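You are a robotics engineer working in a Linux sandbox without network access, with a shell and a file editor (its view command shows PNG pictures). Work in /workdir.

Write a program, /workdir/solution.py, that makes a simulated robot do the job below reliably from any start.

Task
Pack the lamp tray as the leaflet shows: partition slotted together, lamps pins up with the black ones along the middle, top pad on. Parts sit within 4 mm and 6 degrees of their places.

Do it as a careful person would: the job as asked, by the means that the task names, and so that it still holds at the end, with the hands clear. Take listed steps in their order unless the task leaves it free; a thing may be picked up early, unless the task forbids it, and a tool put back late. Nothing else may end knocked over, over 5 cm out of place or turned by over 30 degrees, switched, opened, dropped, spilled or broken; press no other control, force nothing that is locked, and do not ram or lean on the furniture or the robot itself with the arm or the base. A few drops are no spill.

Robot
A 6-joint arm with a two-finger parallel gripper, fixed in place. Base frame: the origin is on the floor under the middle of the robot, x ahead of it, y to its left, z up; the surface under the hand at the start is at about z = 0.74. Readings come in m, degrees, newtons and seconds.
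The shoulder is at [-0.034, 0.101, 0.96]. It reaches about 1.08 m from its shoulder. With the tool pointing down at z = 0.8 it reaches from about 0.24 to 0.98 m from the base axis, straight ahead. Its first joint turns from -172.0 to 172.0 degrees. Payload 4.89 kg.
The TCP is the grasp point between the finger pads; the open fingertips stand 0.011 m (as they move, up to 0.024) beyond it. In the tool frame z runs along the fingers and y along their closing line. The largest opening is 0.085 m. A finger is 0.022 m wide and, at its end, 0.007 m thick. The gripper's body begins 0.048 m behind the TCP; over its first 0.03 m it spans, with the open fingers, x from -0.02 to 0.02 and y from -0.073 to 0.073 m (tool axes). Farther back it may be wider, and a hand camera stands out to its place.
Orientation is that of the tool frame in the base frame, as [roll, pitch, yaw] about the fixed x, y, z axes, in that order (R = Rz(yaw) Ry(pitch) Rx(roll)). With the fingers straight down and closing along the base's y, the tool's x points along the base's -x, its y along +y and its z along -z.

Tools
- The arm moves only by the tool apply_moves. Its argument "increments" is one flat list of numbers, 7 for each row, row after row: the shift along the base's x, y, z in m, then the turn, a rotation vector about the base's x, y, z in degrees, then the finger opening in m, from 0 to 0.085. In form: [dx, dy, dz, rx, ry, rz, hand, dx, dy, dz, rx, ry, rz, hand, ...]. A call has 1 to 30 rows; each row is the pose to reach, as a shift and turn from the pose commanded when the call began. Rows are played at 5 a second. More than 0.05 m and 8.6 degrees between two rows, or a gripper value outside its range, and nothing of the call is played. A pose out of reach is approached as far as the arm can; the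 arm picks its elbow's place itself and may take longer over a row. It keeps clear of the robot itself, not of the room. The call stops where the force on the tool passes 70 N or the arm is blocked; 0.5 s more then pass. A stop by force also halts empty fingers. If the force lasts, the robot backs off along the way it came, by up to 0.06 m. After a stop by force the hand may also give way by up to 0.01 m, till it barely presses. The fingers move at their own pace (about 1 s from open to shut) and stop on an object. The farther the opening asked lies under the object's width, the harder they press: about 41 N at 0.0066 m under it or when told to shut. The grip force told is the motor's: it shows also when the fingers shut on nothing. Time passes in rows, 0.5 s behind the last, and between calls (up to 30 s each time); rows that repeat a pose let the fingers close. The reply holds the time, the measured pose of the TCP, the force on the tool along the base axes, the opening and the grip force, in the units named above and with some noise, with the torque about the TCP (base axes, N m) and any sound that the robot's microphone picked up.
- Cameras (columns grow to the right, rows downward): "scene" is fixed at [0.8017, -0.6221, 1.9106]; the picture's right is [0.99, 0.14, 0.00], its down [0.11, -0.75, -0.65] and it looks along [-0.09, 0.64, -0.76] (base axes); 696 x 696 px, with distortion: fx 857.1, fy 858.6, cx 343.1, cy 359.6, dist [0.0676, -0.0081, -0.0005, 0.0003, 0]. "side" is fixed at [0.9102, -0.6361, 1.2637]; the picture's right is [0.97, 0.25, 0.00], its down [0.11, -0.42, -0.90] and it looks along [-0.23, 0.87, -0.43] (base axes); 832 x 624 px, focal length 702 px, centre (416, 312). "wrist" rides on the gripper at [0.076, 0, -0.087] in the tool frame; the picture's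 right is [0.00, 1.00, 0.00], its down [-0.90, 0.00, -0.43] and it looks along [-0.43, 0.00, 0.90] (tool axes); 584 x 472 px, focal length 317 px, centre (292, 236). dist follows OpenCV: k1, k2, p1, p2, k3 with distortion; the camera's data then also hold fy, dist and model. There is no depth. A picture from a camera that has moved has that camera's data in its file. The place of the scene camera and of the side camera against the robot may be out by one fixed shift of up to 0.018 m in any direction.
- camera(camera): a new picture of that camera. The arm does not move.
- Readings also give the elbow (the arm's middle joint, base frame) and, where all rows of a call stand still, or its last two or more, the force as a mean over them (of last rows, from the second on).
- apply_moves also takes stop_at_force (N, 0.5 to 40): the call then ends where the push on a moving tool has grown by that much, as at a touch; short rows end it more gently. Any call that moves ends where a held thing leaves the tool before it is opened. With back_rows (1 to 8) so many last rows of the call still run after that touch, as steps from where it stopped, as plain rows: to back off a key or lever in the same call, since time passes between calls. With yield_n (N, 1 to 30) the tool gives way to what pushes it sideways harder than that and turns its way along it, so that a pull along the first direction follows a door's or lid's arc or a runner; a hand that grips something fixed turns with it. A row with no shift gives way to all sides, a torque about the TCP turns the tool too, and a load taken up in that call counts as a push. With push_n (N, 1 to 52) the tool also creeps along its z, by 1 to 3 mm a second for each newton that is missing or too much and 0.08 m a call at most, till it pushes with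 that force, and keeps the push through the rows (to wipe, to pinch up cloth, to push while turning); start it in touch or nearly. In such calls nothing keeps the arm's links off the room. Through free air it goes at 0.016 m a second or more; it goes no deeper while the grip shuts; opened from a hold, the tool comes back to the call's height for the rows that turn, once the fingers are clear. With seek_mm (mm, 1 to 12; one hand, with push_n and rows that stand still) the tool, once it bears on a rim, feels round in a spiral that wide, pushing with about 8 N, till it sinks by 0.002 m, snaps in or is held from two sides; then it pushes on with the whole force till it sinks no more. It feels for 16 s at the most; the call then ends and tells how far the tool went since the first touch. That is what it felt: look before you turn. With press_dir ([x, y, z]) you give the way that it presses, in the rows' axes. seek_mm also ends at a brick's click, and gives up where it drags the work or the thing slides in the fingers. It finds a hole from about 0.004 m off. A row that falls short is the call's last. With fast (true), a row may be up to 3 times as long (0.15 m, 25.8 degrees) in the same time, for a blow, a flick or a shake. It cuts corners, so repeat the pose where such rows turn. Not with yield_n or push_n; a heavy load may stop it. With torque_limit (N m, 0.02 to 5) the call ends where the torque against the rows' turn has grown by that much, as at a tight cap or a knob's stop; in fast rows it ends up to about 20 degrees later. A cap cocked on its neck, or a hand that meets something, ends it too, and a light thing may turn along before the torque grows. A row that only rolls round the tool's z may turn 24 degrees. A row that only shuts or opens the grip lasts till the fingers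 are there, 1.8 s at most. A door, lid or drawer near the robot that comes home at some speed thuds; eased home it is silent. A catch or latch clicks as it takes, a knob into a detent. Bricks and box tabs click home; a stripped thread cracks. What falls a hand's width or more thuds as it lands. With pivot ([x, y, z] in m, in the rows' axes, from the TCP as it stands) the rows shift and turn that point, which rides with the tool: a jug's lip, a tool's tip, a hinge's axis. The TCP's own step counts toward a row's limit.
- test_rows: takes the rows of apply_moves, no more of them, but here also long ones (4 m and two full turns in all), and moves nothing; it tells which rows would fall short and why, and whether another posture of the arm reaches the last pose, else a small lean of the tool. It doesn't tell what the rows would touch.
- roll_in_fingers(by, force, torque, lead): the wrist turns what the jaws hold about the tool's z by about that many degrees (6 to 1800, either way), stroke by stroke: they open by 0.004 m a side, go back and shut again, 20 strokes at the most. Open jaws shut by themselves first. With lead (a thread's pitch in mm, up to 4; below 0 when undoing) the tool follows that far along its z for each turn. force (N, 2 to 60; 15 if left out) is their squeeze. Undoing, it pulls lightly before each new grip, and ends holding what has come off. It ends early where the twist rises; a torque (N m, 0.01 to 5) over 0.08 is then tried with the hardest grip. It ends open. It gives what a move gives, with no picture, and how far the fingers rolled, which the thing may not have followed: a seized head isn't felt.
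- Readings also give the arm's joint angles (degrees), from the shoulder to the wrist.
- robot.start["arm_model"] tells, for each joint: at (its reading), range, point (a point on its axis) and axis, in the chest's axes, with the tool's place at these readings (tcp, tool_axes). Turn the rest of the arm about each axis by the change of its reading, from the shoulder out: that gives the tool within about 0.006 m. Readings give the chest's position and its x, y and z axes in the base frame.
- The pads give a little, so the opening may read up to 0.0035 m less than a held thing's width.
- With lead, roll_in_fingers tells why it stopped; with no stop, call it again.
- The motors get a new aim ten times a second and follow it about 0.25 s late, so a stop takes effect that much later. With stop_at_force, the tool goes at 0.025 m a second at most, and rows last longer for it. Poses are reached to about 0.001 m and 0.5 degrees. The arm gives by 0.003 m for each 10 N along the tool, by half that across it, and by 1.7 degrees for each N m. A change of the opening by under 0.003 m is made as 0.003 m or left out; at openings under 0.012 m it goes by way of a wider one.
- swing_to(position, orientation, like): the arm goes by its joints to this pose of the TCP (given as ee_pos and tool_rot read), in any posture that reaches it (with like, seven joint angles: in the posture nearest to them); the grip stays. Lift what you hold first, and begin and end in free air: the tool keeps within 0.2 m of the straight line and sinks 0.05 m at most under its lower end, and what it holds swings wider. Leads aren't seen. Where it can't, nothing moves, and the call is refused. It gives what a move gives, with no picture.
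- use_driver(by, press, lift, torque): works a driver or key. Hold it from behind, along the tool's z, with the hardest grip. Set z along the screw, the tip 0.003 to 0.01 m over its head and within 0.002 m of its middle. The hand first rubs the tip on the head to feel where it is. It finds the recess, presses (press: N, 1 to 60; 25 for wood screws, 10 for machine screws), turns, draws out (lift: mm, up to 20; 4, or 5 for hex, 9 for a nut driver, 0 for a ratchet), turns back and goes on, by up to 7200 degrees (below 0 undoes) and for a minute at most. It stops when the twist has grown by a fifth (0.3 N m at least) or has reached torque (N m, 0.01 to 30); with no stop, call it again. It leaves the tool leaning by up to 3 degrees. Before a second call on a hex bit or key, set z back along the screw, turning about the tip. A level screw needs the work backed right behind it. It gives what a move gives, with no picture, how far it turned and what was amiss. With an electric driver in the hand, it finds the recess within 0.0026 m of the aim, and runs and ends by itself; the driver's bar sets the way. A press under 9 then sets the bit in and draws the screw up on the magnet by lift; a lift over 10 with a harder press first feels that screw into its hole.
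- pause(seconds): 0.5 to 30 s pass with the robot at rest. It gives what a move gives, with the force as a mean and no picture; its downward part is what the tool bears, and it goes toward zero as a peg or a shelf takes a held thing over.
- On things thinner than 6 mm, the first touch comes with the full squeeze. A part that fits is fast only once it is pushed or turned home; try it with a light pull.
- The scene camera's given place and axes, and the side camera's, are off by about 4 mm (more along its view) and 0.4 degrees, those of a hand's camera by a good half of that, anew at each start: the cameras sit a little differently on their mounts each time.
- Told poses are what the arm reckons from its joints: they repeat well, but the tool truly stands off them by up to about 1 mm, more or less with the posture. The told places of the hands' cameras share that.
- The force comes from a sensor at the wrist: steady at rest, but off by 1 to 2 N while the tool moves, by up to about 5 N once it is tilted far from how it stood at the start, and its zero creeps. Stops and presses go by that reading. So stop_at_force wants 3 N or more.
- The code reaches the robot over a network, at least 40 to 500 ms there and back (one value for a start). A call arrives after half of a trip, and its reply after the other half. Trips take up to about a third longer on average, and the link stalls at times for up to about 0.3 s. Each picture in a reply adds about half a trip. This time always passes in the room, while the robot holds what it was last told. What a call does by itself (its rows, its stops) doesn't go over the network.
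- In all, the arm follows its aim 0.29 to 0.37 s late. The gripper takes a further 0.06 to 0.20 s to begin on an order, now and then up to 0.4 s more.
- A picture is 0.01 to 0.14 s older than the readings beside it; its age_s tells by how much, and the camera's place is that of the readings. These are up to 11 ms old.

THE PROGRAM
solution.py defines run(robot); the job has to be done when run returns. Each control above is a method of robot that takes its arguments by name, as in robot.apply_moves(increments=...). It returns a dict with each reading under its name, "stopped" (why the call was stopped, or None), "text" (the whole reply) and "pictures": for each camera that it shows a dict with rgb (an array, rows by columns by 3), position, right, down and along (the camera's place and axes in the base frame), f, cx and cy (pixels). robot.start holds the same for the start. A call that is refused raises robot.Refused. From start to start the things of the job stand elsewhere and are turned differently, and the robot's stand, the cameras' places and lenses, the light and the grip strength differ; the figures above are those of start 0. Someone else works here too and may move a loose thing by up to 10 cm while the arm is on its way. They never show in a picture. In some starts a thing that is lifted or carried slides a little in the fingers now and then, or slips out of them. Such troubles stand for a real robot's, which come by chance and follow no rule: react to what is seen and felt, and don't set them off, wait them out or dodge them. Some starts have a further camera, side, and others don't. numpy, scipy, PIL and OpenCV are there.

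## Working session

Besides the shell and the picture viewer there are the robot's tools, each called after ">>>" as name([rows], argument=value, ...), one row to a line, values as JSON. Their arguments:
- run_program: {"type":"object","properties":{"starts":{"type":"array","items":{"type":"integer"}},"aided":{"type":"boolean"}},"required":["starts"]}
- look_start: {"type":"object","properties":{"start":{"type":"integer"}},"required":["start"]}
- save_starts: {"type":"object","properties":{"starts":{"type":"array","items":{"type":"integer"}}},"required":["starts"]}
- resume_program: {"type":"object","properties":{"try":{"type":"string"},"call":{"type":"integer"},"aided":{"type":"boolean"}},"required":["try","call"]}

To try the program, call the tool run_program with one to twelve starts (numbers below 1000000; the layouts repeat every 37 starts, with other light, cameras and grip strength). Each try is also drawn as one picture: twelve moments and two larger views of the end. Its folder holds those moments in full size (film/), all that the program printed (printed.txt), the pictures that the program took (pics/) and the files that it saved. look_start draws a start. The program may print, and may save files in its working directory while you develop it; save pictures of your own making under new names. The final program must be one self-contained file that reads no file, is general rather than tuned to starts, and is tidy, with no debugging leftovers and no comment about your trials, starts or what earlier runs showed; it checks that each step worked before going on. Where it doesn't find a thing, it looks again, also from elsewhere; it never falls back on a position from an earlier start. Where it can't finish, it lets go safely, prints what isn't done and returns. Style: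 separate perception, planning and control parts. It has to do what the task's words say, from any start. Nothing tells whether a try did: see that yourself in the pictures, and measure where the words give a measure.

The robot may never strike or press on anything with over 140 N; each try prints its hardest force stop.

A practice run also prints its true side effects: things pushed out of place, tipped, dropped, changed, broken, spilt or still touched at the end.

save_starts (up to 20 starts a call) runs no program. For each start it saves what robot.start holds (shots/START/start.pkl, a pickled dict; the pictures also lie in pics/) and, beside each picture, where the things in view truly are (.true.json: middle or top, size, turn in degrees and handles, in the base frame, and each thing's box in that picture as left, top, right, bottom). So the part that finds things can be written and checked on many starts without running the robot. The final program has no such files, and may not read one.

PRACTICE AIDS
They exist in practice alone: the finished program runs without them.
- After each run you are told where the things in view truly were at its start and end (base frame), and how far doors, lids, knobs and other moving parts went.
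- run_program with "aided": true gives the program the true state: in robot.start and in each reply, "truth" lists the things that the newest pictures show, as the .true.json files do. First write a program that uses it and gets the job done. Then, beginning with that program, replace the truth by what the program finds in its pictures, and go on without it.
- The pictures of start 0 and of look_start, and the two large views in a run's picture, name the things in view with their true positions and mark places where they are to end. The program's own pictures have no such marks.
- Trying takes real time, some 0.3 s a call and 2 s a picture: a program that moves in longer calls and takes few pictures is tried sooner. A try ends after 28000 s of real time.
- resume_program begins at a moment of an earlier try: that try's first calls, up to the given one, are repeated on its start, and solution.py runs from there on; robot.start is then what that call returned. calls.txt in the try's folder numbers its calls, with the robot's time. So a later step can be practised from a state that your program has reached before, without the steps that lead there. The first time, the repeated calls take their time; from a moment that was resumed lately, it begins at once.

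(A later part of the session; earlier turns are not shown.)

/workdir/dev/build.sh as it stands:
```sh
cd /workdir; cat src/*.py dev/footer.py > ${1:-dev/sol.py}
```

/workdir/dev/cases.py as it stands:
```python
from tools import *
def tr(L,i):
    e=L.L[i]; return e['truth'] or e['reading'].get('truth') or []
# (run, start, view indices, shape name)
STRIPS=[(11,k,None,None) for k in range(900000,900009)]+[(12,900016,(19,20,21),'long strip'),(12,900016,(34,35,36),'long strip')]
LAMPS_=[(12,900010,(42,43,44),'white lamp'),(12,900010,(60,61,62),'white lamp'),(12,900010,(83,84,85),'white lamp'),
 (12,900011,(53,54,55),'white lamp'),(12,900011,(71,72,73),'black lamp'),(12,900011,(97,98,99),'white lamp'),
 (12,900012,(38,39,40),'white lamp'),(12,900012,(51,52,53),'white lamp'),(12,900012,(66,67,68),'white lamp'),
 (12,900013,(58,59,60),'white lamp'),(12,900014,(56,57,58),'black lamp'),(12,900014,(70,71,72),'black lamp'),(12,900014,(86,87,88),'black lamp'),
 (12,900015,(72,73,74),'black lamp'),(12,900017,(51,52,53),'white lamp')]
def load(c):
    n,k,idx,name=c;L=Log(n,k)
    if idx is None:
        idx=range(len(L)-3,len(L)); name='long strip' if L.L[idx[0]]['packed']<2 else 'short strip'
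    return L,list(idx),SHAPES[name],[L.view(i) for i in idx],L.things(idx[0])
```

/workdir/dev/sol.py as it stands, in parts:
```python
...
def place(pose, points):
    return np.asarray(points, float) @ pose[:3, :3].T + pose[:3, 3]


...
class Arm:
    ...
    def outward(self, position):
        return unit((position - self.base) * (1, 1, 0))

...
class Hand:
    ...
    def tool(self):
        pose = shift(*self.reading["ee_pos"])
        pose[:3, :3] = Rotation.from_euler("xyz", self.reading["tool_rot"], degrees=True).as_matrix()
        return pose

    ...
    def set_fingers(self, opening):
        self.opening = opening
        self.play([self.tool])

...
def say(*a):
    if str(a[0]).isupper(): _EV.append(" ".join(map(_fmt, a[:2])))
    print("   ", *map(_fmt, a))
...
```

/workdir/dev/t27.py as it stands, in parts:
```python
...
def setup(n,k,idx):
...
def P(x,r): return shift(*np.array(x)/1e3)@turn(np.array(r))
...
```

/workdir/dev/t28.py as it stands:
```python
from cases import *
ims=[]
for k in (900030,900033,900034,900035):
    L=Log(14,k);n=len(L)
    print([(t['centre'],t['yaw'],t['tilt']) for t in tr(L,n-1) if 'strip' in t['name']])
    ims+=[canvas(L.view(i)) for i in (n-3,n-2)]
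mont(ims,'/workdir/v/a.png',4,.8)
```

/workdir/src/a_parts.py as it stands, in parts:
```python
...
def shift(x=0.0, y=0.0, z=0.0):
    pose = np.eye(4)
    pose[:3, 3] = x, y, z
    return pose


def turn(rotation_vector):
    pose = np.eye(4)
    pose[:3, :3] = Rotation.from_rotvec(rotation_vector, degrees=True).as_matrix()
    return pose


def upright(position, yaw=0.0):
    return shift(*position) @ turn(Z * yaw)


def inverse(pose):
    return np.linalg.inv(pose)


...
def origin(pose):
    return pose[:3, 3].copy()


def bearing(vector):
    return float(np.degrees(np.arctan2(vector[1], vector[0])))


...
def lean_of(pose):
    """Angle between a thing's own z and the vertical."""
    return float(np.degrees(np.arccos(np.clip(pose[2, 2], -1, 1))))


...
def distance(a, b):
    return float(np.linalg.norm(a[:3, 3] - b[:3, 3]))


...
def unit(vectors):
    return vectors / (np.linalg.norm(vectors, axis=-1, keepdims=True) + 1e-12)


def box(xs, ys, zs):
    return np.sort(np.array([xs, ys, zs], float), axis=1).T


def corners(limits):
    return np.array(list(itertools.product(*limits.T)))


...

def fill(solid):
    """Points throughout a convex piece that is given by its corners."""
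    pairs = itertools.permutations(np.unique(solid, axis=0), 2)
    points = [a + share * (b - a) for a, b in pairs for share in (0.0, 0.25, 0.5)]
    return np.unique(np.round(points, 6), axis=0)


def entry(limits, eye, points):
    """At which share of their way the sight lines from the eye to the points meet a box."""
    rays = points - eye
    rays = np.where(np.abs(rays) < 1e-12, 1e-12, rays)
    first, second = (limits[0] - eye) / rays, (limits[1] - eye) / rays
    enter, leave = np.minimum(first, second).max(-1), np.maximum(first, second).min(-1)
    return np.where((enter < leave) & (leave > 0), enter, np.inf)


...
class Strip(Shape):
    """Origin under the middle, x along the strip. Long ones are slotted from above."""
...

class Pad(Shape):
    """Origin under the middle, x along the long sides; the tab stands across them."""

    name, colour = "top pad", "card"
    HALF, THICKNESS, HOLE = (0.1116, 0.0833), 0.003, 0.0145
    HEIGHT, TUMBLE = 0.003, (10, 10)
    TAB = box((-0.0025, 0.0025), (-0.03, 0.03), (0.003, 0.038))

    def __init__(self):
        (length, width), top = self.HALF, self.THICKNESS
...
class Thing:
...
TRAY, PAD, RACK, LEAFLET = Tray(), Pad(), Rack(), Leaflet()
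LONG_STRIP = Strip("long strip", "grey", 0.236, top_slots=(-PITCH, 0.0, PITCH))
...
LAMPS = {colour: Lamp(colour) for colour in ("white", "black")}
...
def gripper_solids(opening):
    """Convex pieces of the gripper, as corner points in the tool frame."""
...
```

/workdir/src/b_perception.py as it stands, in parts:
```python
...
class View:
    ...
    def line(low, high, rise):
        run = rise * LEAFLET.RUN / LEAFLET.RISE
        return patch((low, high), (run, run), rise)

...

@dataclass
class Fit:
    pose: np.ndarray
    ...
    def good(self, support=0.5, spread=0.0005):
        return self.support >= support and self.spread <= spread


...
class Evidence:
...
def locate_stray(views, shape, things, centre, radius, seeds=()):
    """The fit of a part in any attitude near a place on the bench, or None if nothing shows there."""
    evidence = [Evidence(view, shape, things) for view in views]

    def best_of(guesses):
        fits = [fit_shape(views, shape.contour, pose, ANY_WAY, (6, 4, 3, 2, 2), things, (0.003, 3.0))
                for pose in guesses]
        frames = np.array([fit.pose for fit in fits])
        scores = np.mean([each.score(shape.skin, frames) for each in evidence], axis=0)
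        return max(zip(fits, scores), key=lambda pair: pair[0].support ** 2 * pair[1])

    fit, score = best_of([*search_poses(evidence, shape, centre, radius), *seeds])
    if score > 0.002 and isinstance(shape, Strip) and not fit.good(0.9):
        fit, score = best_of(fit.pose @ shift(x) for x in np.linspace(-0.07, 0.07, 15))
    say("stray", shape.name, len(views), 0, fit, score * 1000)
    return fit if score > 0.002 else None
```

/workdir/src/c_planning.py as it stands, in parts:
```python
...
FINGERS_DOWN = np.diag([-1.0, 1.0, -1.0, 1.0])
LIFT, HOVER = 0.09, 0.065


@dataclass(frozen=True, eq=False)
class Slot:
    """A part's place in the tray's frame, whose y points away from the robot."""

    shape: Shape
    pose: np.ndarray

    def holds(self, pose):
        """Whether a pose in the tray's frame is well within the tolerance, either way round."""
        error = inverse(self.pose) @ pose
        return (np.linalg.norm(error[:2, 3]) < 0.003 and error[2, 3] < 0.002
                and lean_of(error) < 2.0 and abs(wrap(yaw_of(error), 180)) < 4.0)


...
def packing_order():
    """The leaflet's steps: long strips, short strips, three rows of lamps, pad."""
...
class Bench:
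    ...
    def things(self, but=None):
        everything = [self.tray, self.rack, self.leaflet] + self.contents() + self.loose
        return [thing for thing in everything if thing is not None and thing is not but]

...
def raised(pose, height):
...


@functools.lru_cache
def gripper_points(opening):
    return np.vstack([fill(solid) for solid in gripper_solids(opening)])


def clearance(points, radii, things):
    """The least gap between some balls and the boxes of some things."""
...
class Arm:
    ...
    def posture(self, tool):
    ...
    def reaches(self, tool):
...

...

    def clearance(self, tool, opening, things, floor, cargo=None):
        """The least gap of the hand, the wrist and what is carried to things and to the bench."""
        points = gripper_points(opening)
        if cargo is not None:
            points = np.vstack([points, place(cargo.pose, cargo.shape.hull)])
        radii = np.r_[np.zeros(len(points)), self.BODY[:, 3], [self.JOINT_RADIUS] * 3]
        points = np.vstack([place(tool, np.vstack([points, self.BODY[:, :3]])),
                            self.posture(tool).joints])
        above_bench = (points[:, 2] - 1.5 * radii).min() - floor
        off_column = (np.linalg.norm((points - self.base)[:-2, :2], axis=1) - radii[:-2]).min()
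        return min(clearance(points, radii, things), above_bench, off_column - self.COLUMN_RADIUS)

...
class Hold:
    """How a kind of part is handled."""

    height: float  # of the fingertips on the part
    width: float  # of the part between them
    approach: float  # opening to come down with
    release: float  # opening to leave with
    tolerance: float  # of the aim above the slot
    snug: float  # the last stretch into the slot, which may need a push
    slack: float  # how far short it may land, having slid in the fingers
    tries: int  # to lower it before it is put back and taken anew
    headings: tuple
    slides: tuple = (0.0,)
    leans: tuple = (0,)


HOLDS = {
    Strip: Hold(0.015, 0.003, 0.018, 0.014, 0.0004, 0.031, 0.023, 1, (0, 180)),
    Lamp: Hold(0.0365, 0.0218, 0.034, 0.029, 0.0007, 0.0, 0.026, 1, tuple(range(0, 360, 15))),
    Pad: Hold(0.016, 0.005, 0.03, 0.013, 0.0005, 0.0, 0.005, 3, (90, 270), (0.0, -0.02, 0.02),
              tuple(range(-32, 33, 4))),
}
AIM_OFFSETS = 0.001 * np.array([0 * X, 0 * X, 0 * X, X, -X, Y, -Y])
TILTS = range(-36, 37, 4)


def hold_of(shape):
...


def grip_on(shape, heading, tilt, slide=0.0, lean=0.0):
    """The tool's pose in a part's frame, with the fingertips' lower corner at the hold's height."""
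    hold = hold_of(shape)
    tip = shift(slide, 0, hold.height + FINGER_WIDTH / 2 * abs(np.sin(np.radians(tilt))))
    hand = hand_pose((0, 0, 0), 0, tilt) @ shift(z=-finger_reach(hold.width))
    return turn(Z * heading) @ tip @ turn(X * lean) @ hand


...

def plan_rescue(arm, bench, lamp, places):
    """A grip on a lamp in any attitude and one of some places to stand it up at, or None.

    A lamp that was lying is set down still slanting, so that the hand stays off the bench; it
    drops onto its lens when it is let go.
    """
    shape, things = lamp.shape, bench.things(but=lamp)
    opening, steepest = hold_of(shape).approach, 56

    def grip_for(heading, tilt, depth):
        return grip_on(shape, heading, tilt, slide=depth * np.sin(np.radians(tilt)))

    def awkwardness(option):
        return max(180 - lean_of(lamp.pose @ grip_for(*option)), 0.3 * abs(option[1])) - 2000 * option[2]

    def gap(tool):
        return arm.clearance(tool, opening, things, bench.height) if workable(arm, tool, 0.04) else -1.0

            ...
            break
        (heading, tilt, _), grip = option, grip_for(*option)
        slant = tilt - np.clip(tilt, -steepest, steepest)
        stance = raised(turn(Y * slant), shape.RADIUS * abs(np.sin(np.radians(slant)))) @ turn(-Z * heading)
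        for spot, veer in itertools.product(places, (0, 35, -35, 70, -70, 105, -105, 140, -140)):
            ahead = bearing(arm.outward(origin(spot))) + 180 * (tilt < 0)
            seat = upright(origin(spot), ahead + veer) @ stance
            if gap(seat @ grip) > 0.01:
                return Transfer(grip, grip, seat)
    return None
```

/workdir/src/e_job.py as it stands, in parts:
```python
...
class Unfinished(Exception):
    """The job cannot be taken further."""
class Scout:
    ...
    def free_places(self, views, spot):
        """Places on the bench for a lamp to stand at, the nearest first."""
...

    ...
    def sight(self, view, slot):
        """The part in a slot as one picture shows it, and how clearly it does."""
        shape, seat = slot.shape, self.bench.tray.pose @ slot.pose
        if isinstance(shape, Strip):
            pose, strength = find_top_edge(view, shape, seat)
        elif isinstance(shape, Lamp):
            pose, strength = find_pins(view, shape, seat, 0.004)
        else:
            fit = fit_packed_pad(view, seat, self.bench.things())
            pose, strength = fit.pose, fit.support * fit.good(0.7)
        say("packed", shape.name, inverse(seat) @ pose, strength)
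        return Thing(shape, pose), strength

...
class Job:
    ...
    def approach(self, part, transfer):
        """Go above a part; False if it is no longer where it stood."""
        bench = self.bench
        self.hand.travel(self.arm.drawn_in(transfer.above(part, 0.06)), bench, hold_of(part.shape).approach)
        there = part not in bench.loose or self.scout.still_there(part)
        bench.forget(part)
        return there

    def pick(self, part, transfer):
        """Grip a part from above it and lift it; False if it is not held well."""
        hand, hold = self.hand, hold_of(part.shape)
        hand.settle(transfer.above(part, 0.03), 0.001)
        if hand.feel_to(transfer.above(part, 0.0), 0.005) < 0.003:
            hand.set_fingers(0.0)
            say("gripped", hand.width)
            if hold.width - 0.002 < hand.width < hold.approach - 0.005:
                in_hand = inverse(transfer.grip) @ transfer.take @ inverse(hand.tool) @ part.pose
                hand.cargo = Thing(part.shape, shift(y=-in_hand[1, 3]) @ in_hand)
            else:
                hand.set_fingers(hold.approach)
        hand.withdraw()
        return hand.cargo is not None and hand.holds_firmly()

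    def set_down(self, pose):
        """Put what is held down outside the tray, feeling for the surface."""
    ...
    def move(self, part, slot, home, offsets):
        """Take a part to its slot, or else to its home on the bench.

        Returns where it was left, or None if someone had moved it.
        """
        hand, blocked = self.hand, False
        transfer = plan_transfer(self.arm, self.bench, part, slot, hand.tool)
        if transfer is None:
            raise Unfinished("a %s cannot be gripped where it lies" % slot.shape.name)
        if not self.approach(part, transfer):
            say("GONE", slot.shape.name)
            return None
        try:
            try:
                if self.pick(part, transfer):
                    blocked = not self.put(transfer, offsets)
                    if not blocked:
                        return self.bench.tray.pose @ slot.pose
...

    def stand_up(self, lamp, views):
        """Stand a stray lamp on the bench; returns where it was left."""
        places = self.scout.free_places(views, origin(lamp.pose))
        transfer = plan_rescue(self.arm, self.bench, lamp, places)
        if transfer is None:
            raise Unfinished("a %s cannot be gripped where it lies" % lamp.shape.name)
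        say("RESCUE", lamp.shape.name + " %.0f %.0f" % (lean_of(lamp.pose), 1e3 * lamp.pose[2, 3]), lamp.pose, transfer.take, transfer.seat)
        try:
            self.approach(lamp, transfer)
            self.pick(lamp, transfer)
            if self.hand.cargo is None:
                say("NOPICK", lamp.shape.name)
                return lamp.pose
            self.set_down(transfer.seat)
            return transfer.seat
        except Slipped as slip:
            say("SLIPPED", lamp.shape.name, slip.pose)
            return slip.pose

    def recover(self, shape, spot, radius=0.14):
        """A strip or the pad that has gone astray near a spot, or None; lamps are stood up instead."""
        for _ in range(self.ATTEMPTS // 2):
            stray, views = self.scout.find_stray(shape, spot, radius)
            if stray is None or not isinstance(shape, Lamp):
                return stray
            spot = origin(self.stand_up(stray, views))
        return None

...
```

View /workdir/v/a.png

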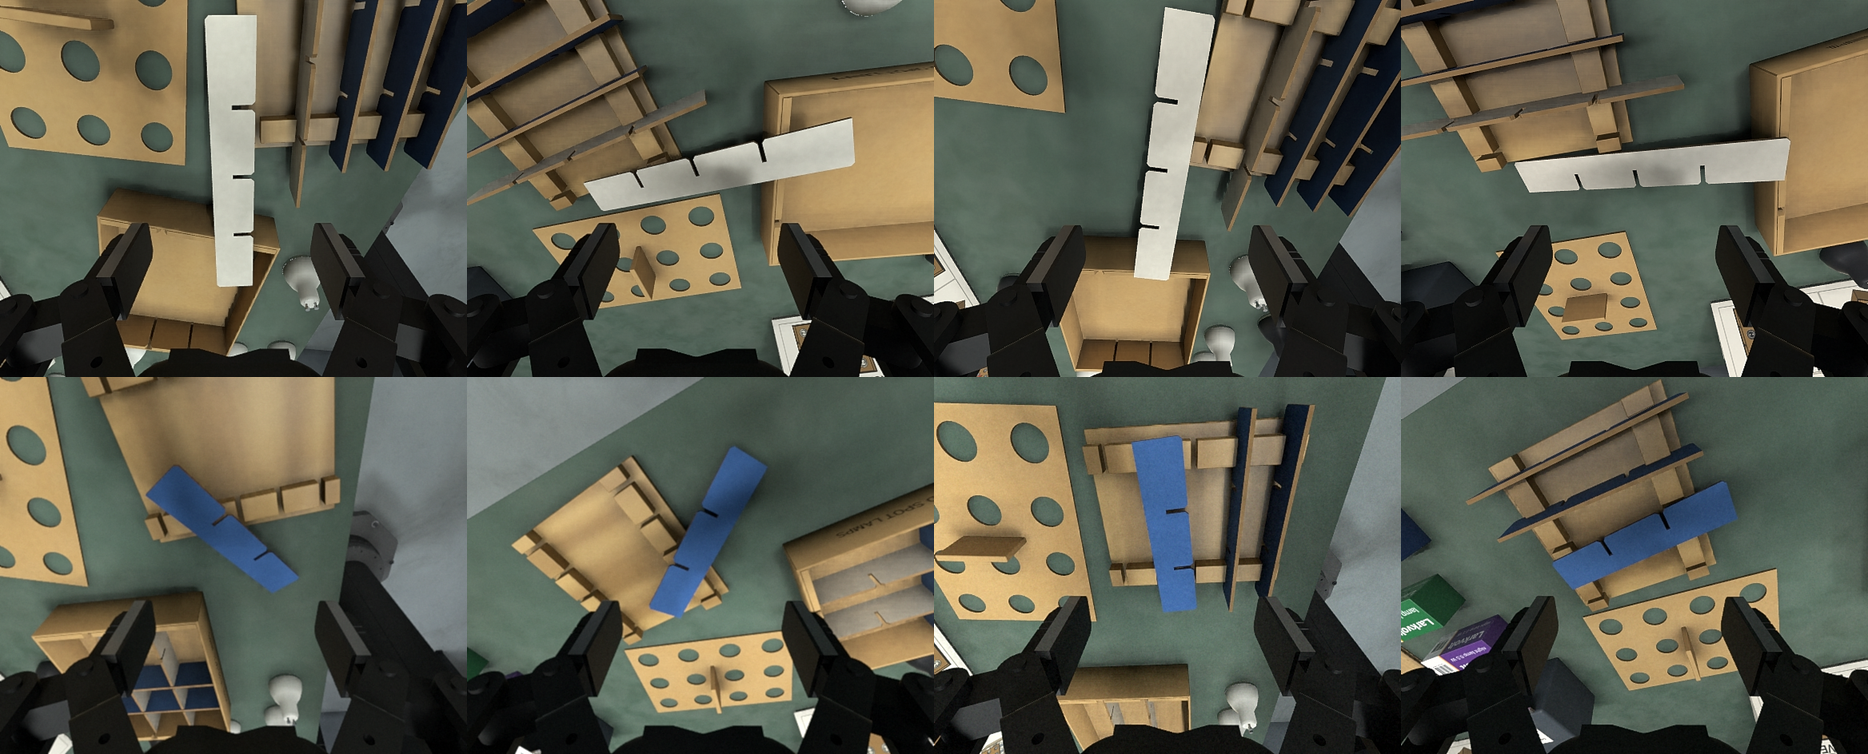

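```bash
cd /workdir && cp -r src dev/src_v2 && python3 - <<'E'
def rep(a,b):
    global s
    assert s.count(a)==1,(a,s.count(a))
    s=s.replace(a,b)
p='src/a_parts.py';s=open(p).read()
rep('''class Pad(Shape):
''','''class FlatStrip(Shape):
    """A strip that lies on a face: origin under the middle, x along the strip."""

    def __init__(self, strip):
        self.name = strip.name
        length, width = strip.length / 2, strip.HEIGHT / 2
        self.boxes = [box((-length, length), (-width, width), (0, strip.THICKNESS))]

    @staticmethod
    def frame(pose):
        """Its frame in that of the strip, for a strip that lies at this pose."""
        side = -np.copysign(90, pose[2, 1])
        return shift(z=Strip.HEIGHT / 2) @ turn(X * side) @ shift(z=-Strip.THICKNESS / 2)


class Pad(Shape):
''')
open(p,'w').write(s)

p='src/c_planning.py';s=open(p).read()
rep('''    shape: Shape
    pose: np.ndarray

    def holds''','''    shape: Shape
    pose: np.ndarray

    @property
    def seats(self):
        return self.pose, self.pose @ turn(Z * 180)

    def holds''')
rep('''    leans: tuple = (0,)

''','''    leans: tuple = (0,)
    shut: float = 0.0  # opening asked for to hold it

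''')
rep('''0.031, 0.023, 1, (0, 180)),
''','''0.031, 0.023, 1, (0, 180)),
    FlatStrip: Hold(0.0006, 0.036, 0.043, 0.043, 0.001, 0.0, 0.0, 1, (0, 180),
                    (0.0, -0.02, 0.02, -0.04, 0.04, -0.06, 0.06), shut=0.033),
''')
rep('''TILTS = range(-36, 37, 4)
''','''TILTS = range(-36, 37, 4)
SCOOPS = tuple(itertools.product(range(-24, 25, 12), (0.0, -0.045, 0.045, -0.06, 0.06), range(-42, 43, 6)))
''')
rep('''    return turn(Z * heading) @ tip @ turn(X * lean) @ hand
''','''    if isinstance(shape, Strip):
        return turn(Z * heading) @ turn(X * lean) @ tip @ hand
    return turn(Z * heading) @ tip @ turn(X * lean) @ hand
''')
i=s.index("@dataclass\nclass Transfer");j=s.index("def plan_rescue")
s=s[:i]+'''def grip_options(shape):
    """Tilts, slides and leans, the least awkward first; a fallen strip may have to be scooped up."""
    def awkwardness(option):
        tilt, slide, lean = option
        return np.hypot(tilt, 1.5 * lean) + 400 * abs(slide) + (6 if lean else 0)

    hold = hold_of(shape)
    options = sorted(itertools.product(TILTS, hold.slides, hold.leans), key=awkwardness)
    return options + sorted(SCOOPS, key=awkwardness) if isinstance(shape, Strip) else options


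@dataclass
class Transfer:
    """The tool's pose in the part's frame as it takes the part and as it carries it.

    The two differ where only a leaning hand gets at the part, which then swings into line.
    The seat is the part's goal in the tray's frame, or in the base frame if that is on the bench.
    """

    take: np.ndarray
    grip: np.ndarray
    seat: np.ndarray
    opening: float

    def above(self, part, height):
        """The tool on its way down to a part, with the part between the fingers."""
        closing = (part.pose @ (self.grip if part.shape is PAD else self.take))[:3, 1]
        return shift(*height * unit(Z - closing[2] * closing)) @ part.pose @ self.take


def workable(arm, tool, headroom):
    return tool[2, 2] < -0.35 and arm.reaches(tool) and arm.reaches(raised(tool, headroom))


def plan_transfer(arm, bench, part, seats, tool):
    """The most upright grip that takes a part from its place to one of some seats, or None."""
    shape, hold = part.shape, hold_of(part.shape)
    at_pick, at_seat = bench.things(but=part), bench.things()
    roll_now = arm.posture(tool).roll
    for tilt, slide, lean in grip_options(shape):
        options, opening = [], hold.approach
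        if isinstance(shape, Strip):
            opening = round(opening + 1.7 * shape.HEIGHT * abs(np.sin(np.radians(lean))), 3)
        for heading, seat in itertools.product(hold.headings, seats):
            transfer = Transfer(grip_on(shape, heading, tilt, slide, lean),
                                grip_on(shape, heading, tilt, slide), seat, opening)
            pick, put = part.pose @ transfer.take, bench.tray.pose @ seat @ transfer.grip
            if workable(arm, pick, 0.04) and workable(arm, put, HOVER):
                gap = min(arm.clearance(put, hold.release, at_seat, bench.height),
                          arm.clearance(pick, opening, at_pick, bench.height))
                first, second = arm.posture(pick).roll, arm.posture(put).roll
                turning = abs(first - roll_now) + abs(second - first) + abs(second)
                if gap > hold.margin:
                    options.append((turning - 100000 * min(gap, 0.003), transfer))
        if options:
            return min(options, key=lambda option: option[0])[1]
    return None


def plan_propping(arm, bench, strip, slot, tool):
    """How to lay a flat strip across a corner of the tray, where a finger gets under it.

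    Returns the strip as a flat thing and its transfer, or None.
    """
    frame = FlatStrip.frame(strip.pose)
    flat = Thing(FlatStrip(strip.shape), strip.pose @ frame)
    spots = [upright((x * TRAY.OUTER[0], y * TRAY.OUTER[1], TRAY.HEIGHT), bearing((x, y)) + 90) @ shift(y=0.03)
             for x, y in itertools.product((1, -1), repeat=2)]
    spots.sort(key=lambda spot: distance(bench.tray.pose @ spot, strip.pose))
    for spot, flip in itertools.product(spots, (0, 180)):
        seat = spot @ turn(Z * flip)
        propped = Thing(strip.shape, bench.tray.pose @ seat @ inverse(frame))
        if distance(propped.pose, strip.pose) > 0.01 and plan_transfer(arm, bench, propped, slot.seats, tool):
            transfer = plan_transfer(arm, bench, flat, [seat], tool)
            if transfer is not None:
                return flat, transfer
    return None


'''+s[j:]
rep("return Transfer(grip, grip, seat)","return Transfer(grip, grip, seat, opening)")
rep("""    shut: float = 0.0  # opening asked for to hold it
""","""    shut: float = 0.0  # opening asked for to hold it
    margin: float = 0.0005  # least gap between the hand and other things
""")
rep("shut=0.033),","shut=0.033, margin=-0.0015),")
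open(p,'w').write(s)

p='src/e_job.py';s=open(p).read()
rep("bench, hold_of(part.shape).approach)","bench, transfer.opening)")
rep("hand.set_fingers(0.0)","hand.set_fingers(hold.shut)")
rep("hand.set_fingers(hold.approach)","hand.set_fingers(transfer.opening)")
rep("""        transfer = plan_transfer(self.arm, self.bench, part, slot, hand.tool)
        if transfer is None:
            raise Unfinished("a %s cannot be gripped where it lies" % slot.shape.name)
""","""        transfer = plan_transfer(self.arm, self.bench, part, slot.seats, hand.tool)
        if transfer is None:
            return self.prop_up(part, slot)
""")
i=s.index("    def stand_up(");j=s.index("    def recover(")
s=s[:i]+'''    def relay(self, part, transfer, goal):
        """Move a stray part to where it can be gripped as usual; returns where it was left."""
        try:
            self.approach(part, transfer)
            self.pick(part, transfer)
            if self.hand.cargo is None:
                say("NOPICK", part.shape.name)
                return part.pose
            self.set_down(goal)
            return goal
        except Slipped as slip:
            say("SLIPPED", part.shape.name, slip.pose)
            return slip.pose

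    def prop_up(self, part, slot):
        """Lift a strip that lies flat by its edges and lay it across a corner of the tray."""
        plan = isinstance(part.shape, Strip) and plan_propping(self.arm, self.bench, part, slot, self.hand.tool)
        if not plan:
            raise Unfinished("a %s cannot be gripped where it lies" % part.shape.name)
        flat, transfer = plan
        say("PROP", part.shape.name, flat.pose, transfer.take, transfer.seat)
        return self.relay(flat, transfer, self.bench.tray.pose @ transfer.seat)

    def stand_up(self, lamp, views):
        """Stand a stray lamp on the bench."""
        places = self.scout.free_places(views, origin(lamp.pose))
        transfer = plan_rescue(self.arm, self.bench, lamp, places)
        if transfer is None:
            raise Unfinished("a %s cannot be gripped where it lies" % lamp.shape.name)
        say("RESCUE", lamp.shape.name + " %.0f %.0f" % (lean_of(lamp.pose), 1e3 * lamp.pose[2, 3]), lamp.pose, transfer.take, transfer.seat)
        return self.relay(lamp, transfer, transfer.seat)

'''+s[j:]
open(p,'w').write(s)

p='src/b_perception.py';s=open(p).read()
rep("""    if score > 0.002 and isinstance(shape, Strip) and not fit.good(0.9):
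        fit, score = best_of(fit.pose @ shift(x) for x in np.linspace(-0.07, 0.07, 15))
""","""    if score > 0.002 and isinstance(shape, Strip):
        fit, score = best_of(fit.pose @ shift(x) for x in np.linspace(-0.07, 0.07, 15))
        fit, score = best_of([fit.pose, fit.pose @ shift(z=shape.HEIGHT) @ turn(X * 180)])
""")
open(p,'w').write(s)
E
cd dev && cat > t30.py <<'E'
from t27 import *
for k,name,pose in ((900030,'long strip',P([844.1,70.4,777.4],[-22.3,-109.5,96.7])),(900033,'long strip',P([830.5,-1.2,766.1],[57.8,96.8,104.9])),(900034,'short strip',P([664.7,-117.8,760.0],[-96.3,-0.4,-15.1])),(900035,'short strip',P([788.6,-108.8,763.2],[38.8,103.8,103.0]))):
    n=len(Log(14,k));L,arm,b,sc,views=setup(14,k,[n-1]);part=Thing(SHAPES[name],pose);slot=packing_order()[len(b.packed)];tool=views[0].tool
    t0=time.time();t=plan_transfer(arm,b,part,slot.seats,tool);print(k,len(b.loose),'direct',t and (fmt(t.take),fmt(t.grip),t.opening),'%.1f'%(time.time()-t0))
    t0=time.time();r=plan_propping(arm,b,part,slot,tool);print('   prop',r and (fmt(r[0].pose),fmt(r[1].take),fmt(r[1].seat)),'%.1f'%(time.time()-t0))
    if r:
        pr=Thing(part.shape,b.tray.pose@r[1].seat@inverse(FlatStrip.frame(pose)));t=plan_transfer(arm,b,pr,slot.seats,tool)
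        print('   then',fmt(t.take),t.opening,'hand lean',180-lean_of(pr.pose@t.take),arm.clearance(pr.pose@t.take,t.opening,b.things(),b.height))
E
python3 t30.py
```

```text
900030 5 direct ('[50.0 -16.7 37.5 | 3.7 -164.5 -35.0]', '[50.0 0.0 41.0 | -0.0 -168.0 -0.0]', np.float64(0.043)) 0.2
   prop ('[833.5 56.0 774.9 | 14.3 -9.0 144.3]', '[0.0 0.0 23.5 | 0.0 180.0 0.0]', '[100.7 -66.2 48.0 | 0.0 0.0 45.0]') 0.0
   then [-0.0 -16.0 35.9 | -156.0 0.0 -0.0] 0.043 hand lean 65.99999999999999 0.009139913434836736
900033 5 direct ('[9.9 27.9 31.0 | -12.0 -146.7 56.3]', '[9.9 0.0 41.7 | -0.0 -156.0 -0.0]', np.float64(0.059)) 0.1
   prop ('[844.0 10.7 764.3 | 14.3 -5.2 129.7]', '[0.0 0.0 23.5 | 0.0 180.0 0.0]', '[100.7 -66.2 48.0 | 0.0 0.0 45.0]') 0.2
   then [-45.0 16.0 35.9 | 0.0 176.1 -37.4] 0.043 hand lean 65.99999999999999 0.001608241378055618
900034 1 direct ('[9.9 -24.5 33.7 | 10.3 -149.2 -48.5]', '[9.9 0.0 41.7 | -0.0 -156.0 -0.0]', np.float64(0.054)) 0.2
   prop ('[668.0 -100.4 756.7 | -6.8 -9.7 -9.2]', '[0.0 0.0 23.5 | 0.0 180.0 0.0]', '[100.7 -66.2 48.0 | 0.0 0.0 45.0]') 0.2
   then [5.0 -24.1 33.2 | 5.5 -160.3 -52.1] 0.054 hand lean 54.904518113528695 0.0010275064793127467
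900035 3 direct None 0.7
   prop ('[800.4 -95.2 761.6 | 0.1 0.5 138.9]', '[0.0 0.0 23.5 | 0.0 180.0 0.0]', '[100.7 -66.2 48.0 | 0.0 0.0 45.0]') 0.2
   then [-45.0 16.0 35.9 | 0.0 176.1 -37.4] 0.043 hand lean 65.99999999999999 0.007433311717038621
```

```bash
cd /workdir && python3 - <<'E'
def rep(a,b):
    global s
    assert s.count(a)==1,(a,s.count(a))
    s=s.replace(a,b)
p='src/a_parts.py';s=open(p).read()
i=s.index("def fill(solid)");j=s.index("def entry(")
s=s[:i]+'''def fill(solid, spacing=0.025):
    """Points throughout a convex piece that is given by its corners."""
    lines = [np.linspace(a, b, 2 + int(np.linalg.norm(b - a) / spacing))
             for a, b in itertools.combinations(np.unique(solid, axis=0), 2)]
    return np.unique(np.round(np.vstack(lines), 6), axis=0)


'''+s[j:]
open(p,'w').write(s)
p='src/c_planning.py';s=open(p).read()
rep('''def gripper_points(opening):
    return np.vstack([fill(solid) for solid in gripper_solids(opening)])
''','''def gripper_points(opening, spacing):
    return np.vstack([fill(solid, spacing) for solid in gripper_solids(opening)])
''')
rep("def clearance(self, tool, opening, things, floor, cargo=None):","def clearance(self, tool, opening, things, floor, cargo=None, spacing=0.02):")
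rep("points = gripper_points(opening)","points = gripper_points(opening, spacing)")
rep("tool[2, 2] < -0.35","tool[2, 2] < -0.45")
i=s.index("    shape, hold = part.shape, hold_of(part.shape)\n    at_pick");j=s.index("def plan_propping")
s=s[:i]+'''    shape, hold = part.shape, hold_of(part.shape)
    others, roll_now = bench.things(but=part), arm.posture(tool).roll

    def cost(transfer):
        pick, put = part.pose @ transfer.take, bench.tray.pose @ transfer.seat @ transfer.grip
        if not (workable(arm, pick, 0.04) and workable(arm, put, HOVER)):
            return np.inf
        stops = [(transfer.above(part, height), transfer.opening) for height in (0.0, 0.02, 0.04)]
        gap = 0.003
        for stop, opening in [*stops, (put, hold.release)]:
            gap = min(gap, arm.clearance(stop, opening, others, bench.height, spacing=FINE))
            if gap < hold.margin:
                return np.inf
        first, second = arm.posture(pick).roll, arm.posture(put).roll
        return abs(first - roll_now) + abs(second - first) + abs(second) - 100000 * gap

    for tilt, slide, lean in grip_options(shape):
        sway = 1.7 * shape.HEIGHT * abs(np.sin(np.radians(lean))) if isinstance(shape, Strip) else 0.0
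        transfers = [Transfer(grip_on(shape, heading, tilt, slide, lean), grip_on(shape, heading, tilt, slide),
                              seat, round(hold.approach + sway, 3))
                     for heading, seat in itertools.product(hold.headings, seats)]
        costs = [cost(transfer) for transfer in transfers]
        if np.isfinite(min(costs)):
            return transfers[int(np.argmin(costs))]
    return None


'''+s[j:]
rep("LIFT, HOVER = 0.09, 0.065\n","LIFT, HOVER = 0.09, 0.065\nFINE = 0.005\n")
rep("return arm.clearance(tool, opening, things, bench.height) if workable(arm, tool, 0.04) else -1.0","return arm.clearance(tool, opening, things, bench.height, spacing=FINE) if workable(arm, tool, 0.04) else -1.0")
open(p,'w').write(s)
E
cd dev && python3 t30.py; python3 t28.py >/dev/null; cat > t31.py <<'E'
from t27 import *
print(len(gripper_points(.034,.02)),len(gripper_points(.034,.005)),len(LONG_STRIP.hull),len(PAD.hull),len(LAMPS['white'].hull))
for k,idx,name,pose in ((900021,range(124,130),'white',P([670.7,291.3,799.0],[-98.7,-45.4,-103.4])),(900023,range(161,167),'black',P([522.1,398.0,766.3],[-101.7,76.5,73.9]))):
    L,arm,b,sc,views=setup(13,k,list(idx));lamp=Thing(LAMPS[name],pose)
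    pl=sc.free_places(views,origin(pose));t0=time.time()
    t=plan_rescue(arm,b,lamp,pl);print(time.time()-t0, t and (fmt(t.take),fmt(t.seat),arm.clearance(pose@t.take,.034,b.things(),b.height)))
E
python3 t31.py; ls; grep -l plan_transfer *.py
```

```text
900030 5 direct ('[50.0 -20.5 35.5 | 4.6 -162.6 -43.6]', '[50.0 0.0 41.0 | -0.0 -168.0 -0.0]', np.float64(0.049)) 0.3
   prop ('[833.5 56.0 774.9 | 14.3 -9.0 144.3]', '[0.0 0.0 23.5 | 0.0 180.0 0.0]', '[100.7 -66.2 48.0 | 0.0 0.0 45.0]') 0.1
   then [-0.0 -19.6 34.0 | -150.0 0.0 -0.0] 0.049 hand lean 60.000000000000014 0.011642895312048054
900033 5 direct ('[9.9 27.9 31.0 | -12.0 -146.7 56.3]', '[9.9 0.0 41.7 | -0.0 -156.0 -0.0]', np.float64(0.059)) 0.1
   prop ('[844.0 10.7 764.3 | 14.3 -5.2 129.7]', '[0.0 0.0 23.5 | 0.0 180.0 0.0]', '[100.7 -66.2 48.0 | 0.0 0.0 45.0]') 0.2
   then [-45.0 19.6 34.0 | 0.0 173.9 -46.6] 0.049 hand lean 59.999999999999986 0.002747833752740913
900034 1 direct ('[9.9 -24.5 33.7 | 10.3 -149.2 -48.5]', '[9.9 0.0 41.7 | -0.0 -156.0 -0.0]', np.float64(0.054)) 0.1
   prop ('[668.0 -100.4 756.7 | -6.8 -9.7 -9.2]', '[0.0 0.0 23.5 | 0.0 180.0 0.0]', '[100.7 -66.2 48.0 | 0.0 0.0 45.0]') 0.2
   then [0.0 -26.3 29.2 | 0.0 168.0 64.5] 0.059 hand lean 48.0 0.0018946372916672058
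900035 3 direct None 0.6
   prop ('[800.4 -95.2 761.6 | 0.1 0.5 138.9]', '[0.0 0.0 23.5 | 0.0 180.0 0.0]', '[100.7 -66.2 48.0 | 0.0 0.0 45.0]') 0.3
   then [-45.0 19.6 34.0 | 0.0 173.9 -46.6] 0.049 hand lean 59.999999999999986 0.00993629359424994
553 2488 151 249 55
3.2848918437957764 ('[19.3 -9.7 48.3 | -21.3 -90.2 -20.5]', '[652.7 375.3 752.8 | -32.9 -12.2 -83.7]', np.float64(0.0015597241836918935))
14.665205717086792 None
ba0.py
base.py
build.sh
cam0.py
cases.py
colors.py
drops.py
ends.py
ev.sh
footer.py
inhand.py
inject.json
layouts.pkl
mont.py
multi.py
show.py
sol.py
src_v1
src_v2
summ.py
t1.py
t10.py
t11.py
t12.py
t13.py
t14.py
t15.py
t16.py
t17.py
t18.py
t19.py
t2.py
t20.py
t21.py
t22.py
t23.py
t24.py
t25.py
t26.py
t27.py
t28.py
t29.py
t3.py
t30.py
t31.py
t4.py
t5.py
t6.py
t7.py
t8.py
t9.py
tools.py
x0.npy
sol.py
t30.py
t8.py
```

```bash
cd /workdir/dev && cat > t28.py <<'E'
from t27 import *
k,idx,name,pose=(900023,range(161,167),'black',P([522.1,398.0,766.3],[-101.7,76.5,73.9]))
L,arm,b,sc,views=setup(13,k,list(idx));lamp=Thing(LAMPS[name],pose)
pl=sc.free_places(views,origin(pose))
heading=bearing(-pose[2,:3])
for tilt in (88,-88,80):
 for st in (56,50):
  slant=tilt-np.clip(tilt,-st,st);h=heading+180*(tilt<0)
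  grip=grip_on(lamp.shape,h,tilt,.005*np.sign(tilt))
  stance = raised(turn(Y * slant), .025 * abs(np.sin(np.radians(slant)))) @ turn(-Z * h)
  for spot in pl[:1]:
    R=[]
    for veer in (0,70,140,180):
        tool=upright(origin(spot),bearing(arm.outward(origin(spot)))+veer+180*(tilt<0))@stance@grip
        R.append((int(workable(arm,tool,.04)),round(1e3*arm.clearance(tool,.034,[],b.height)),round(180-lean_of(tool)),round(1e3*(place(tool,gripper_points(.034,.02))[:,2].min()-b.height)),np.round(1e3*(arm.posture(tool).joints[:,2]-b.height)).tolist(),np.round(1e3*(place(tool,arm.BODY[:,:3])[:,2]-b.height)).tolist()))
    print(tilt,st,R[0],R[2][:4])
E
python3 t28.py
```

```text
88 56 (1, 5, 56, 42, [200.0, 118.0, 118.0], [54.0, 89.0, 126.0, 148.0, 171.0]) (0, 5, 56, 42)
88 50 (1, 19, 50, 42, [221.0, 146.0, 146.0], [68.0, 101.0, 136.0, 162.0, 187.0]) (1, 19, 50, 42)
-88 56 (0, 28, 56, 42, [200.0, 118.0, 118.0], [180.0, 163.0, 126.0, 148.0, 171.0]) (1, 42, 56, 42)
-88 50 (1, 42, 50, 42, [221.0, 146.0, 146.0], [185.0, 170.0, 136.0, 162.0, 187.0]) (1, 42, 50, 42)
80 56 (1, 5, 56, 43, [200.0, 119.0, 119.0], [55.0, 89.0, 126.0, 149.0, 171.0]) (0, 5, 56, 43)
80 50 (1, 20, 50, 43, [222.0, 147.0, 147.0], [69.0, 103.0, 137.0, 163.0, 189.0]) (1, 20, 50, 43)
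```

```bash
cd /workdir && sed -i 's/opening, steepest = hold_of(shape).approach, 56/opening, steepest = hold_of(shape).approach, 52/' src/c_planning.py && cd dev && python3 t31.py && cd .. && bash dev/build.sh solution.py
```

```text
553 2488 151 249 55
1.0890486240386963 ('[16.3 -8.1 54.4 | -130.7 30.8 95.0]', '[652.7 375.3 748.1 | -24.2 -1.2 -119.7]', np.float64(0.0006051567139084141))
1.0060718059539795 ('[-21.5 2.5 48.3 | 5.3 91.9 -5.1]', '[546.1 344.0 754.6 | -9.1 35.6 40.4]', np.float64(0.0025421059203604157))
```

>>> run_program(starts=[900030,900033,900034,900035], aided=true)

```text
start 900030: the program ran to its end; ended at 1101 s after 508 calls; force stops 0; side effects: none; picture: runs/015_start900030/film.png
truly, at the start (base frame, m): lamp tray middle [0.732, 0.21, 0.764], turned -49.0 degrees; long partition strip middle [0.877, -0.04, 0.766], turned -33.0 degrees; long partition strip middle [0.895, -0.011, 0.766], turned -33.0 degrees; short partition strip middle [0.822, -0.126, 0.766], turned -33.0 degrees; short partition strip middle [0.84, -0.097, 0.766], turned -33.0 degrees; short partition strip middle [0.858, -0.068, 0.766], turned -33.0 degrees; white spot lamp middle [0.477, 0.205, 0.769], turned 18.0 degrees; white spot lamp middle [0.524, 0.277, 0.769], turned -123.0 degrees; white spot lamp middle [0.651, 0.076, 0.769], turned -110.0 degrees; white spot lamp middle [0.538, 0.437, 0.769], turned -63.0 degrees; black spot lamp middle [0.578, 0.334, 0.769], turned 155.0 degrees; black spot lamp middle [0.411, 0.308, 0.769], turned -19.0 degrees; black spot lamp middle [0.763, 0.383, 0.769], turned 135.0 degrees; black spot lamp middle [0.36, 0.395, 0.769], turned -46.0 degrees; white spot lamp middle [0.457, 0.408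, 0.769], turned 135.0 degrees; white spot lamp middle [0.618, 0.505, 0.769], turned -159.0 degrees
truly, at the end (base frame, m): lamp tray middle [0.733, 0.212, 0.764], turned -48.0 degrees; long partition strip middle [0.712, 0.192, 0.762], turned -48.0 degrees; long partition strip middle [0.754, 0.23, 0.762], turned -48.0 degrees; short partition strip middle [0.771, 0.169, 0.762], turned 42.0 degrees; short partition strip middle [0.695, 0.254, 0.762], turned 41.0 degrees; short partition strip middle [0.733, 0.211, 0.762], turned 41.0 degrees; white spot lamp middle [0.832, 0.186, 0.773], turned -47.0 degrees; white spot lamp middle [0.757, 0.271, 0.773], turned -48.0 degrees; white spot lamp middle [0.719, 0.314, 0.773], turned -48.0 degrees; white spot lamp middle [0.634, 0.237, 0.773], turned -49.0 degrees; black spot lamp middle [0.713, 0.233, 0.773], turned 132.0 degrees; black spot lamp middle [0.751, 0.19, 0.773], turned -49.0 degrees; black spot lamp middle [0.675, 0.275, 0.773], turned 131.0 degrees; black spot lamp middle [0.789, 0.148, 0.773], turned -51.0 degrees; white spot lamp middle [0.709, 0.152, 0.773], turned 131.0 degrees; white spot lamp middle [0.671, 0.194, 0.773], turned 132.0 degrees
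                                                                                                                                                                                                                                                                                                                                                                                                                                                                                                                                                                                                                                                                                                                                                                                                                                                                                                                                                                                                                                                                                                                                                                                                                                                                                                                                                                                                                                                                                                                                                                                                                                                                                                                                                                                                                                                                                                                                                                                                                                                                                                                                                                                                                                                                                                                
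SUMMARY packed 18 events ['INJECT long strip', 'SLIPPED long strip 122 216', 'REGRIP long strip', 'SHORT 9', 'INJECT short strip', 'SLIPPED short strip 91 310', 'REGRIP short strip', 'SHORT 11', 'REGRIP white lamp', 'LOSTTRAY', 'SHORT 4']
cpu 67.128671391 calls 508 pics 114

start 900033: the program ran to its end; ended at 584 s after 302 calls; force stops 0; side effects: none; picture: runs/015_start900033/film.png
truly, at the start (base frame, m): lamp tray middle [0.707, 0.198, 0.764], turned -45.0 degrees; long partition strip middle [0.839, -0.088, 0.766], turned -51.0 degrees; long partition strip middle [0.866, -0.067, 0.766], turned -51.0 degrees; short partition strip middle [0.76, -0.152, 0.766], turned -51.0 degrees; short partition strip middle [0.786, -0.131, 0.766], turned -51.0 degrees; short partition strip middle [0.813, -0.11, 0.766], turned -51.0 degrees; white spot lamp middle [0.657, 0.036, 0.769], turned -163.0 degrees; white spot lamp middle [0.478, 0.341, 0.769], turned 5.0 degrees; white spot lamp middle [0.546, 0.16, 0.769], turned -111.0 degrees; white spot lamp middle [0.609, 0.416, 0.769], turned -172.0 degrees; black spot lamp middle [0.518, 0.076, 0.769], turned -143.0 degrees; black spot lamp middle [0.362, 0.363, 0.769], turned 16.0 degrees; black spot lamp middle [0.654, 0.567, 0.769], turned -105.0 degrees; black spot lamp middle [0.834, 0.292, 0.769], turned -96.0 degrees; white spot lamp middle [0.491, 0.229, 0.769], turned 176.0 degrees; white spot lamp middle [0.517, 0.506, 0.769], turned 41.0 degrees
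truly, at the end (base frame, m): lamp tray middle [0.795, 0.526, 0.855], turned 44.0 degrees; long partition strip middle [0.839, -0.088, 0.766], turned -51.0 degrees; long partition strip middle [0.866, -0.067, 0.766], turned -51.0 degrees; short partition strip middle [0.76, -0.152, 0.766], turned -51.0 degrees; short partition strip middle [0.786, -0.131, 0.766], turned -51.0 degrees; short partition strip middle [0.813, -0.11, 0.766], turned -51.0 degrees; white spot lamp middle [0.657, 0.036, 0.769], turned -163.0 degrees; white spot lamp middle [0.478, 0.341, 0.769], turned 5.0 degrees; white spot lamp middle [0.546, 0.16, 0.769], turned -111.0 degrees; white spot lamp middle [0.609, 0.416, 0.769], turned -172.0 degrees; black spot lamp middle [0.518, 0.076, 0.769], turned -143.0 degrees; black spot lamp middle [0.362, 0.363, 0.769], turned 16.0 degrees; black spot lamp middle [0.654, 0.567, 0.769], turned -105.0 degrees; black spot lamp middle [0.834, 0.292, 0.769], turned -96.0 degrees; white spot lamp middle [0.491, 0.229, 0.769], turned 176.0 degrees; white spot lamp middle [0.517, 0.506, 0.769], turned 41.0 degrees
                                                                                                                                                                                                                                                                                                                                                                                                                                                                                                                                                                                                                                                                                                                                                                                                                                                                                                                                                                                                                                                                                                                                                                                                                                                                                                      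                                                                                                                                                                                                                                                                                                                                                                                                                                                                                                                                                                                                                                                                                                                                                                                                                                                                                                                                                                                                                                                                                     
SUMMARY packed 0 events ['INJECT long strip', 'SLIPPED long strip 104 279', 'REGRIP long strip', 'SHORT 20', 'REGRIP long strip', 'LOSTTRAY', 'PUTBACK long strip']
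cpu 65.300468376 calls 302 pics 124

start 900034: the program ran to its end; ended at 1040 s after 481 calls; force stops 0; side effects: none; picture: runs/015_start900034/film.png
truly, at the start (base frame, m): lamp tray middle [0.625, 0.126, 0.764], turned -44.0 degrees; long partition strip middle [0.748, -0.135, 0.766], turned -39.0 degrees; long partition strip middle [0.77, -0.108, 0.766], turned -39.0 degrees; short partition strip middle [0.684, -0.214, 0.766], turned -39.0 degrees; short partition strip middle [0.706, -0.188, 0.766], turned -39.0 degrees; short partition strip middle [0.727, -0.161, 0.766], turned -39.0 degrees; white spot lamp middle [0.398, 0.116, 0.769], turned 115.0 degrees; white spot lamp middle [0.241, 0.267, 0.769], turned 91.0 degrees; white spot lamp middle [0.372, 0.248, 0.769], turned 43.0 degrees; white spot lamp middle [0.44, 0.331, 0.769], turned -138.0 degrees; black spot lamp middle [0.287, 0.192, 0.769], turned -122.0 degrees; black spot lamp middle [0.359, 0.373, 0.769], turned -3.0 degrees; black spot lamp middle [0.731, 0.231, 0.769], turned 81.0 degrees; black spot lamp middle [0.525, 0.29, 0.769], turned 85.0 degrees; white spot lamp middle [0.45, 0.049, 0.769], turned 5.0 degrees; white spot lamp middle [0.437, 0.209, 0.769], turned -27.0 degrees
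truly, at the end (base frame, m): lamp tray middle [0.622, 0.123, 0.764], turned -45.0 degrees; long partition strip middle [0.603, 0.103, 0.762], turned -45.0 degrees; long partition strip middle [0.643, 0.144, 0.762], turned -45.0 degrees; short partition strip middle [0.663, 0.084, 0.762], turned 45.0 degrees; short partition strip middle [0.582, 0.164, 0.762], turned 45.0 degrees; short partition strip middle [0.623, 0.123, 0.762], turned 45.0 degrees; white spot lamp middle [0.683, 0.143, 0.773], turned 135.0 degrees; white spot lamp middle [0.643, 0.022, 0.773], turned -44.0 degrees; white spot lamp middle [0.562, 0.103, 0.773], turned -43.0 degrees; white spot lamp middle [0.723, 0.102, 0.773], turned 135.0 degrees; black spot lamp middle [0.642, 0.103, 0.773], turned 136.0 degrees; black spot lamp middle [0.602, 0.143, 0.773], turned -45.0 degrees; black spot lamp middle [0.682, 0.062, 0.773], turned 134.0 degrees; black spot lamp middle [0.562, 0.182, 0.773], turned 133.0 degrees; white spot lamp middle [0.603, 0.223, 0.773], turned -44.0 degrees; white spot lamp middle [0.643, 0.184, 0.773], turned -45.0 degrees
                                                                                                                                                                                                                                                                                                                                                                                                                                                                                                                                                                                                                                                                                                                                                                                                                                                                                                                                                                                                                                                                                                                                                                                                                                                                                                           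                                                                                                                                                                                                                                                                                                                                                                                                                                                                                                                                                                                                                                                                                                                                                                                                                                                                                                                                                                                                                                                         
SUMMARY packed 18 events ['INJECT short strip', 'SLIPPED short strip 105 266', 'REGRIP short strip', 'INJECT short strip', 'SLIPPED short strip 131 225', 'REGRIP short strip', 'SHORT 3']
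cpu 65.482823036 calls 481 pics 111

start 900035: the program ran to its end; ended at 1062 s after 479 calls; force stops 0; side effects: none; picture: runs/015_start900035/film.png
truly, at the start (base frame, m): lamp tray middle [0.619, 0.191, 0.764], turned -45.0 degrees; long partition strip middle [0.82, -0.097, 0.766], turned -45.0 degrees; long partition strip middle [0.845, -0.073, 0.766], turned -45.0 degrees; short partition strip middle [0.748, -0.168, 0.766], turned -45.0 degrees; short partition strip middle [0.772, -0.145, 0.766], turned -45.0 degrees; short partition strip middle [0.796, -0.121, 0.766], turned -45.0 degrees; white spot lamp middle [0.534, 0.036, 0.769], turned 148.0 degrees; white spot lamp middle [0.487, 0.095, 0.769], turned -37.0 degrees; white spot lamp middle [0.487, 0.325, 0.769], turned -137.0 degrees; white spot lamp middle [0.401, 0.302, 0.769], turned -125.0 degrees; black spot lamp middle [0.332, 0.249, 0.769], turned -81.0 degrees; black spot lamp middle [0.318, 0.408, 0.769], turned 13.0 degrees; black spot lamp middle [0.425, 0.163, 0.769], turned -166.0 degrees; black spot lamp middle [0.572, 0.54, 0.769], turned 124.0 degrees; white spot lamp middle [0.263, 0.314, 0.769], turned 23.0 degrees; white spot lamp middle [0.501, 0.477, 0.769], turned -160.0 degrees
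truly, at the end (base frame, m): lamp tray middle [0.618, 0.191, 0.764], turned -46.0 degrees; long partition strip middle [0.597, 0.171, 0.762], turned -45.0 degrees; long partition strip middle [0.638, 0.211, 0.762], turned -46.0 degrees; short partition strip middle [0.657, 0.15, 0.762], turned 45.0 degrees; short partition strip middle [0.578, 0.231, 0.762], turned 45.0 degrees; short partition strip middle [0.617, 0.191, 0.762], turned 44.0 degrees; white spot lamp middle [0.638, 0.251, 0.773], turned 135.0 degrees; white spot lamp middle [0.599, 0.291, 0.773], turned -47.0 degrees; white spot lamp middle [0.719, 0.17, 0.773], turned 134.0 degrees; white spot lamp middle [0.518, 0.212, 0.773], turned 136.0 degrees; black spot lamp middle [0.598, 0.211, 0.773], turned -46.0 degrees; black spot lamp middle [0.637, 0.171, 0.773], turned -46.0 degrees; black spot lamp middle [0.558, 0.252, 0.773], turned 134.0 degrees; black spot lamp middle [0.678, 0.13, 0.773], turned 134.0 degrees; white spot lamp middle [0.598, 0.13, 0.773], turned -46.0 degrees; white spot lamp middle [0.558, 0.171, 0.773], turned 137.0 degrees
                                                                                                                                                                                                                                                                                                                                                                                                                                                                                                                                                                                                                                                                                                                                                                                                                                                                                                                                                                                                                                                                                                                                                                                                                                                                                                               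                                                                                                                                                                                                                                                                                                                                                                                                                                                                                                                                                                                                                                                                                                                                                                                                                                                                                                                                                                                                                                                                    
SUMMARY packed 18 events ['INJECT long strip', 'SLIPPED long strip 157 240', 'REGRIP long strip', 'INJECT short strip', 'SLIPPED short strip 90 361', 'REGRIP short strip']
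cpu 64.279916607 calls 479 pics 113
```

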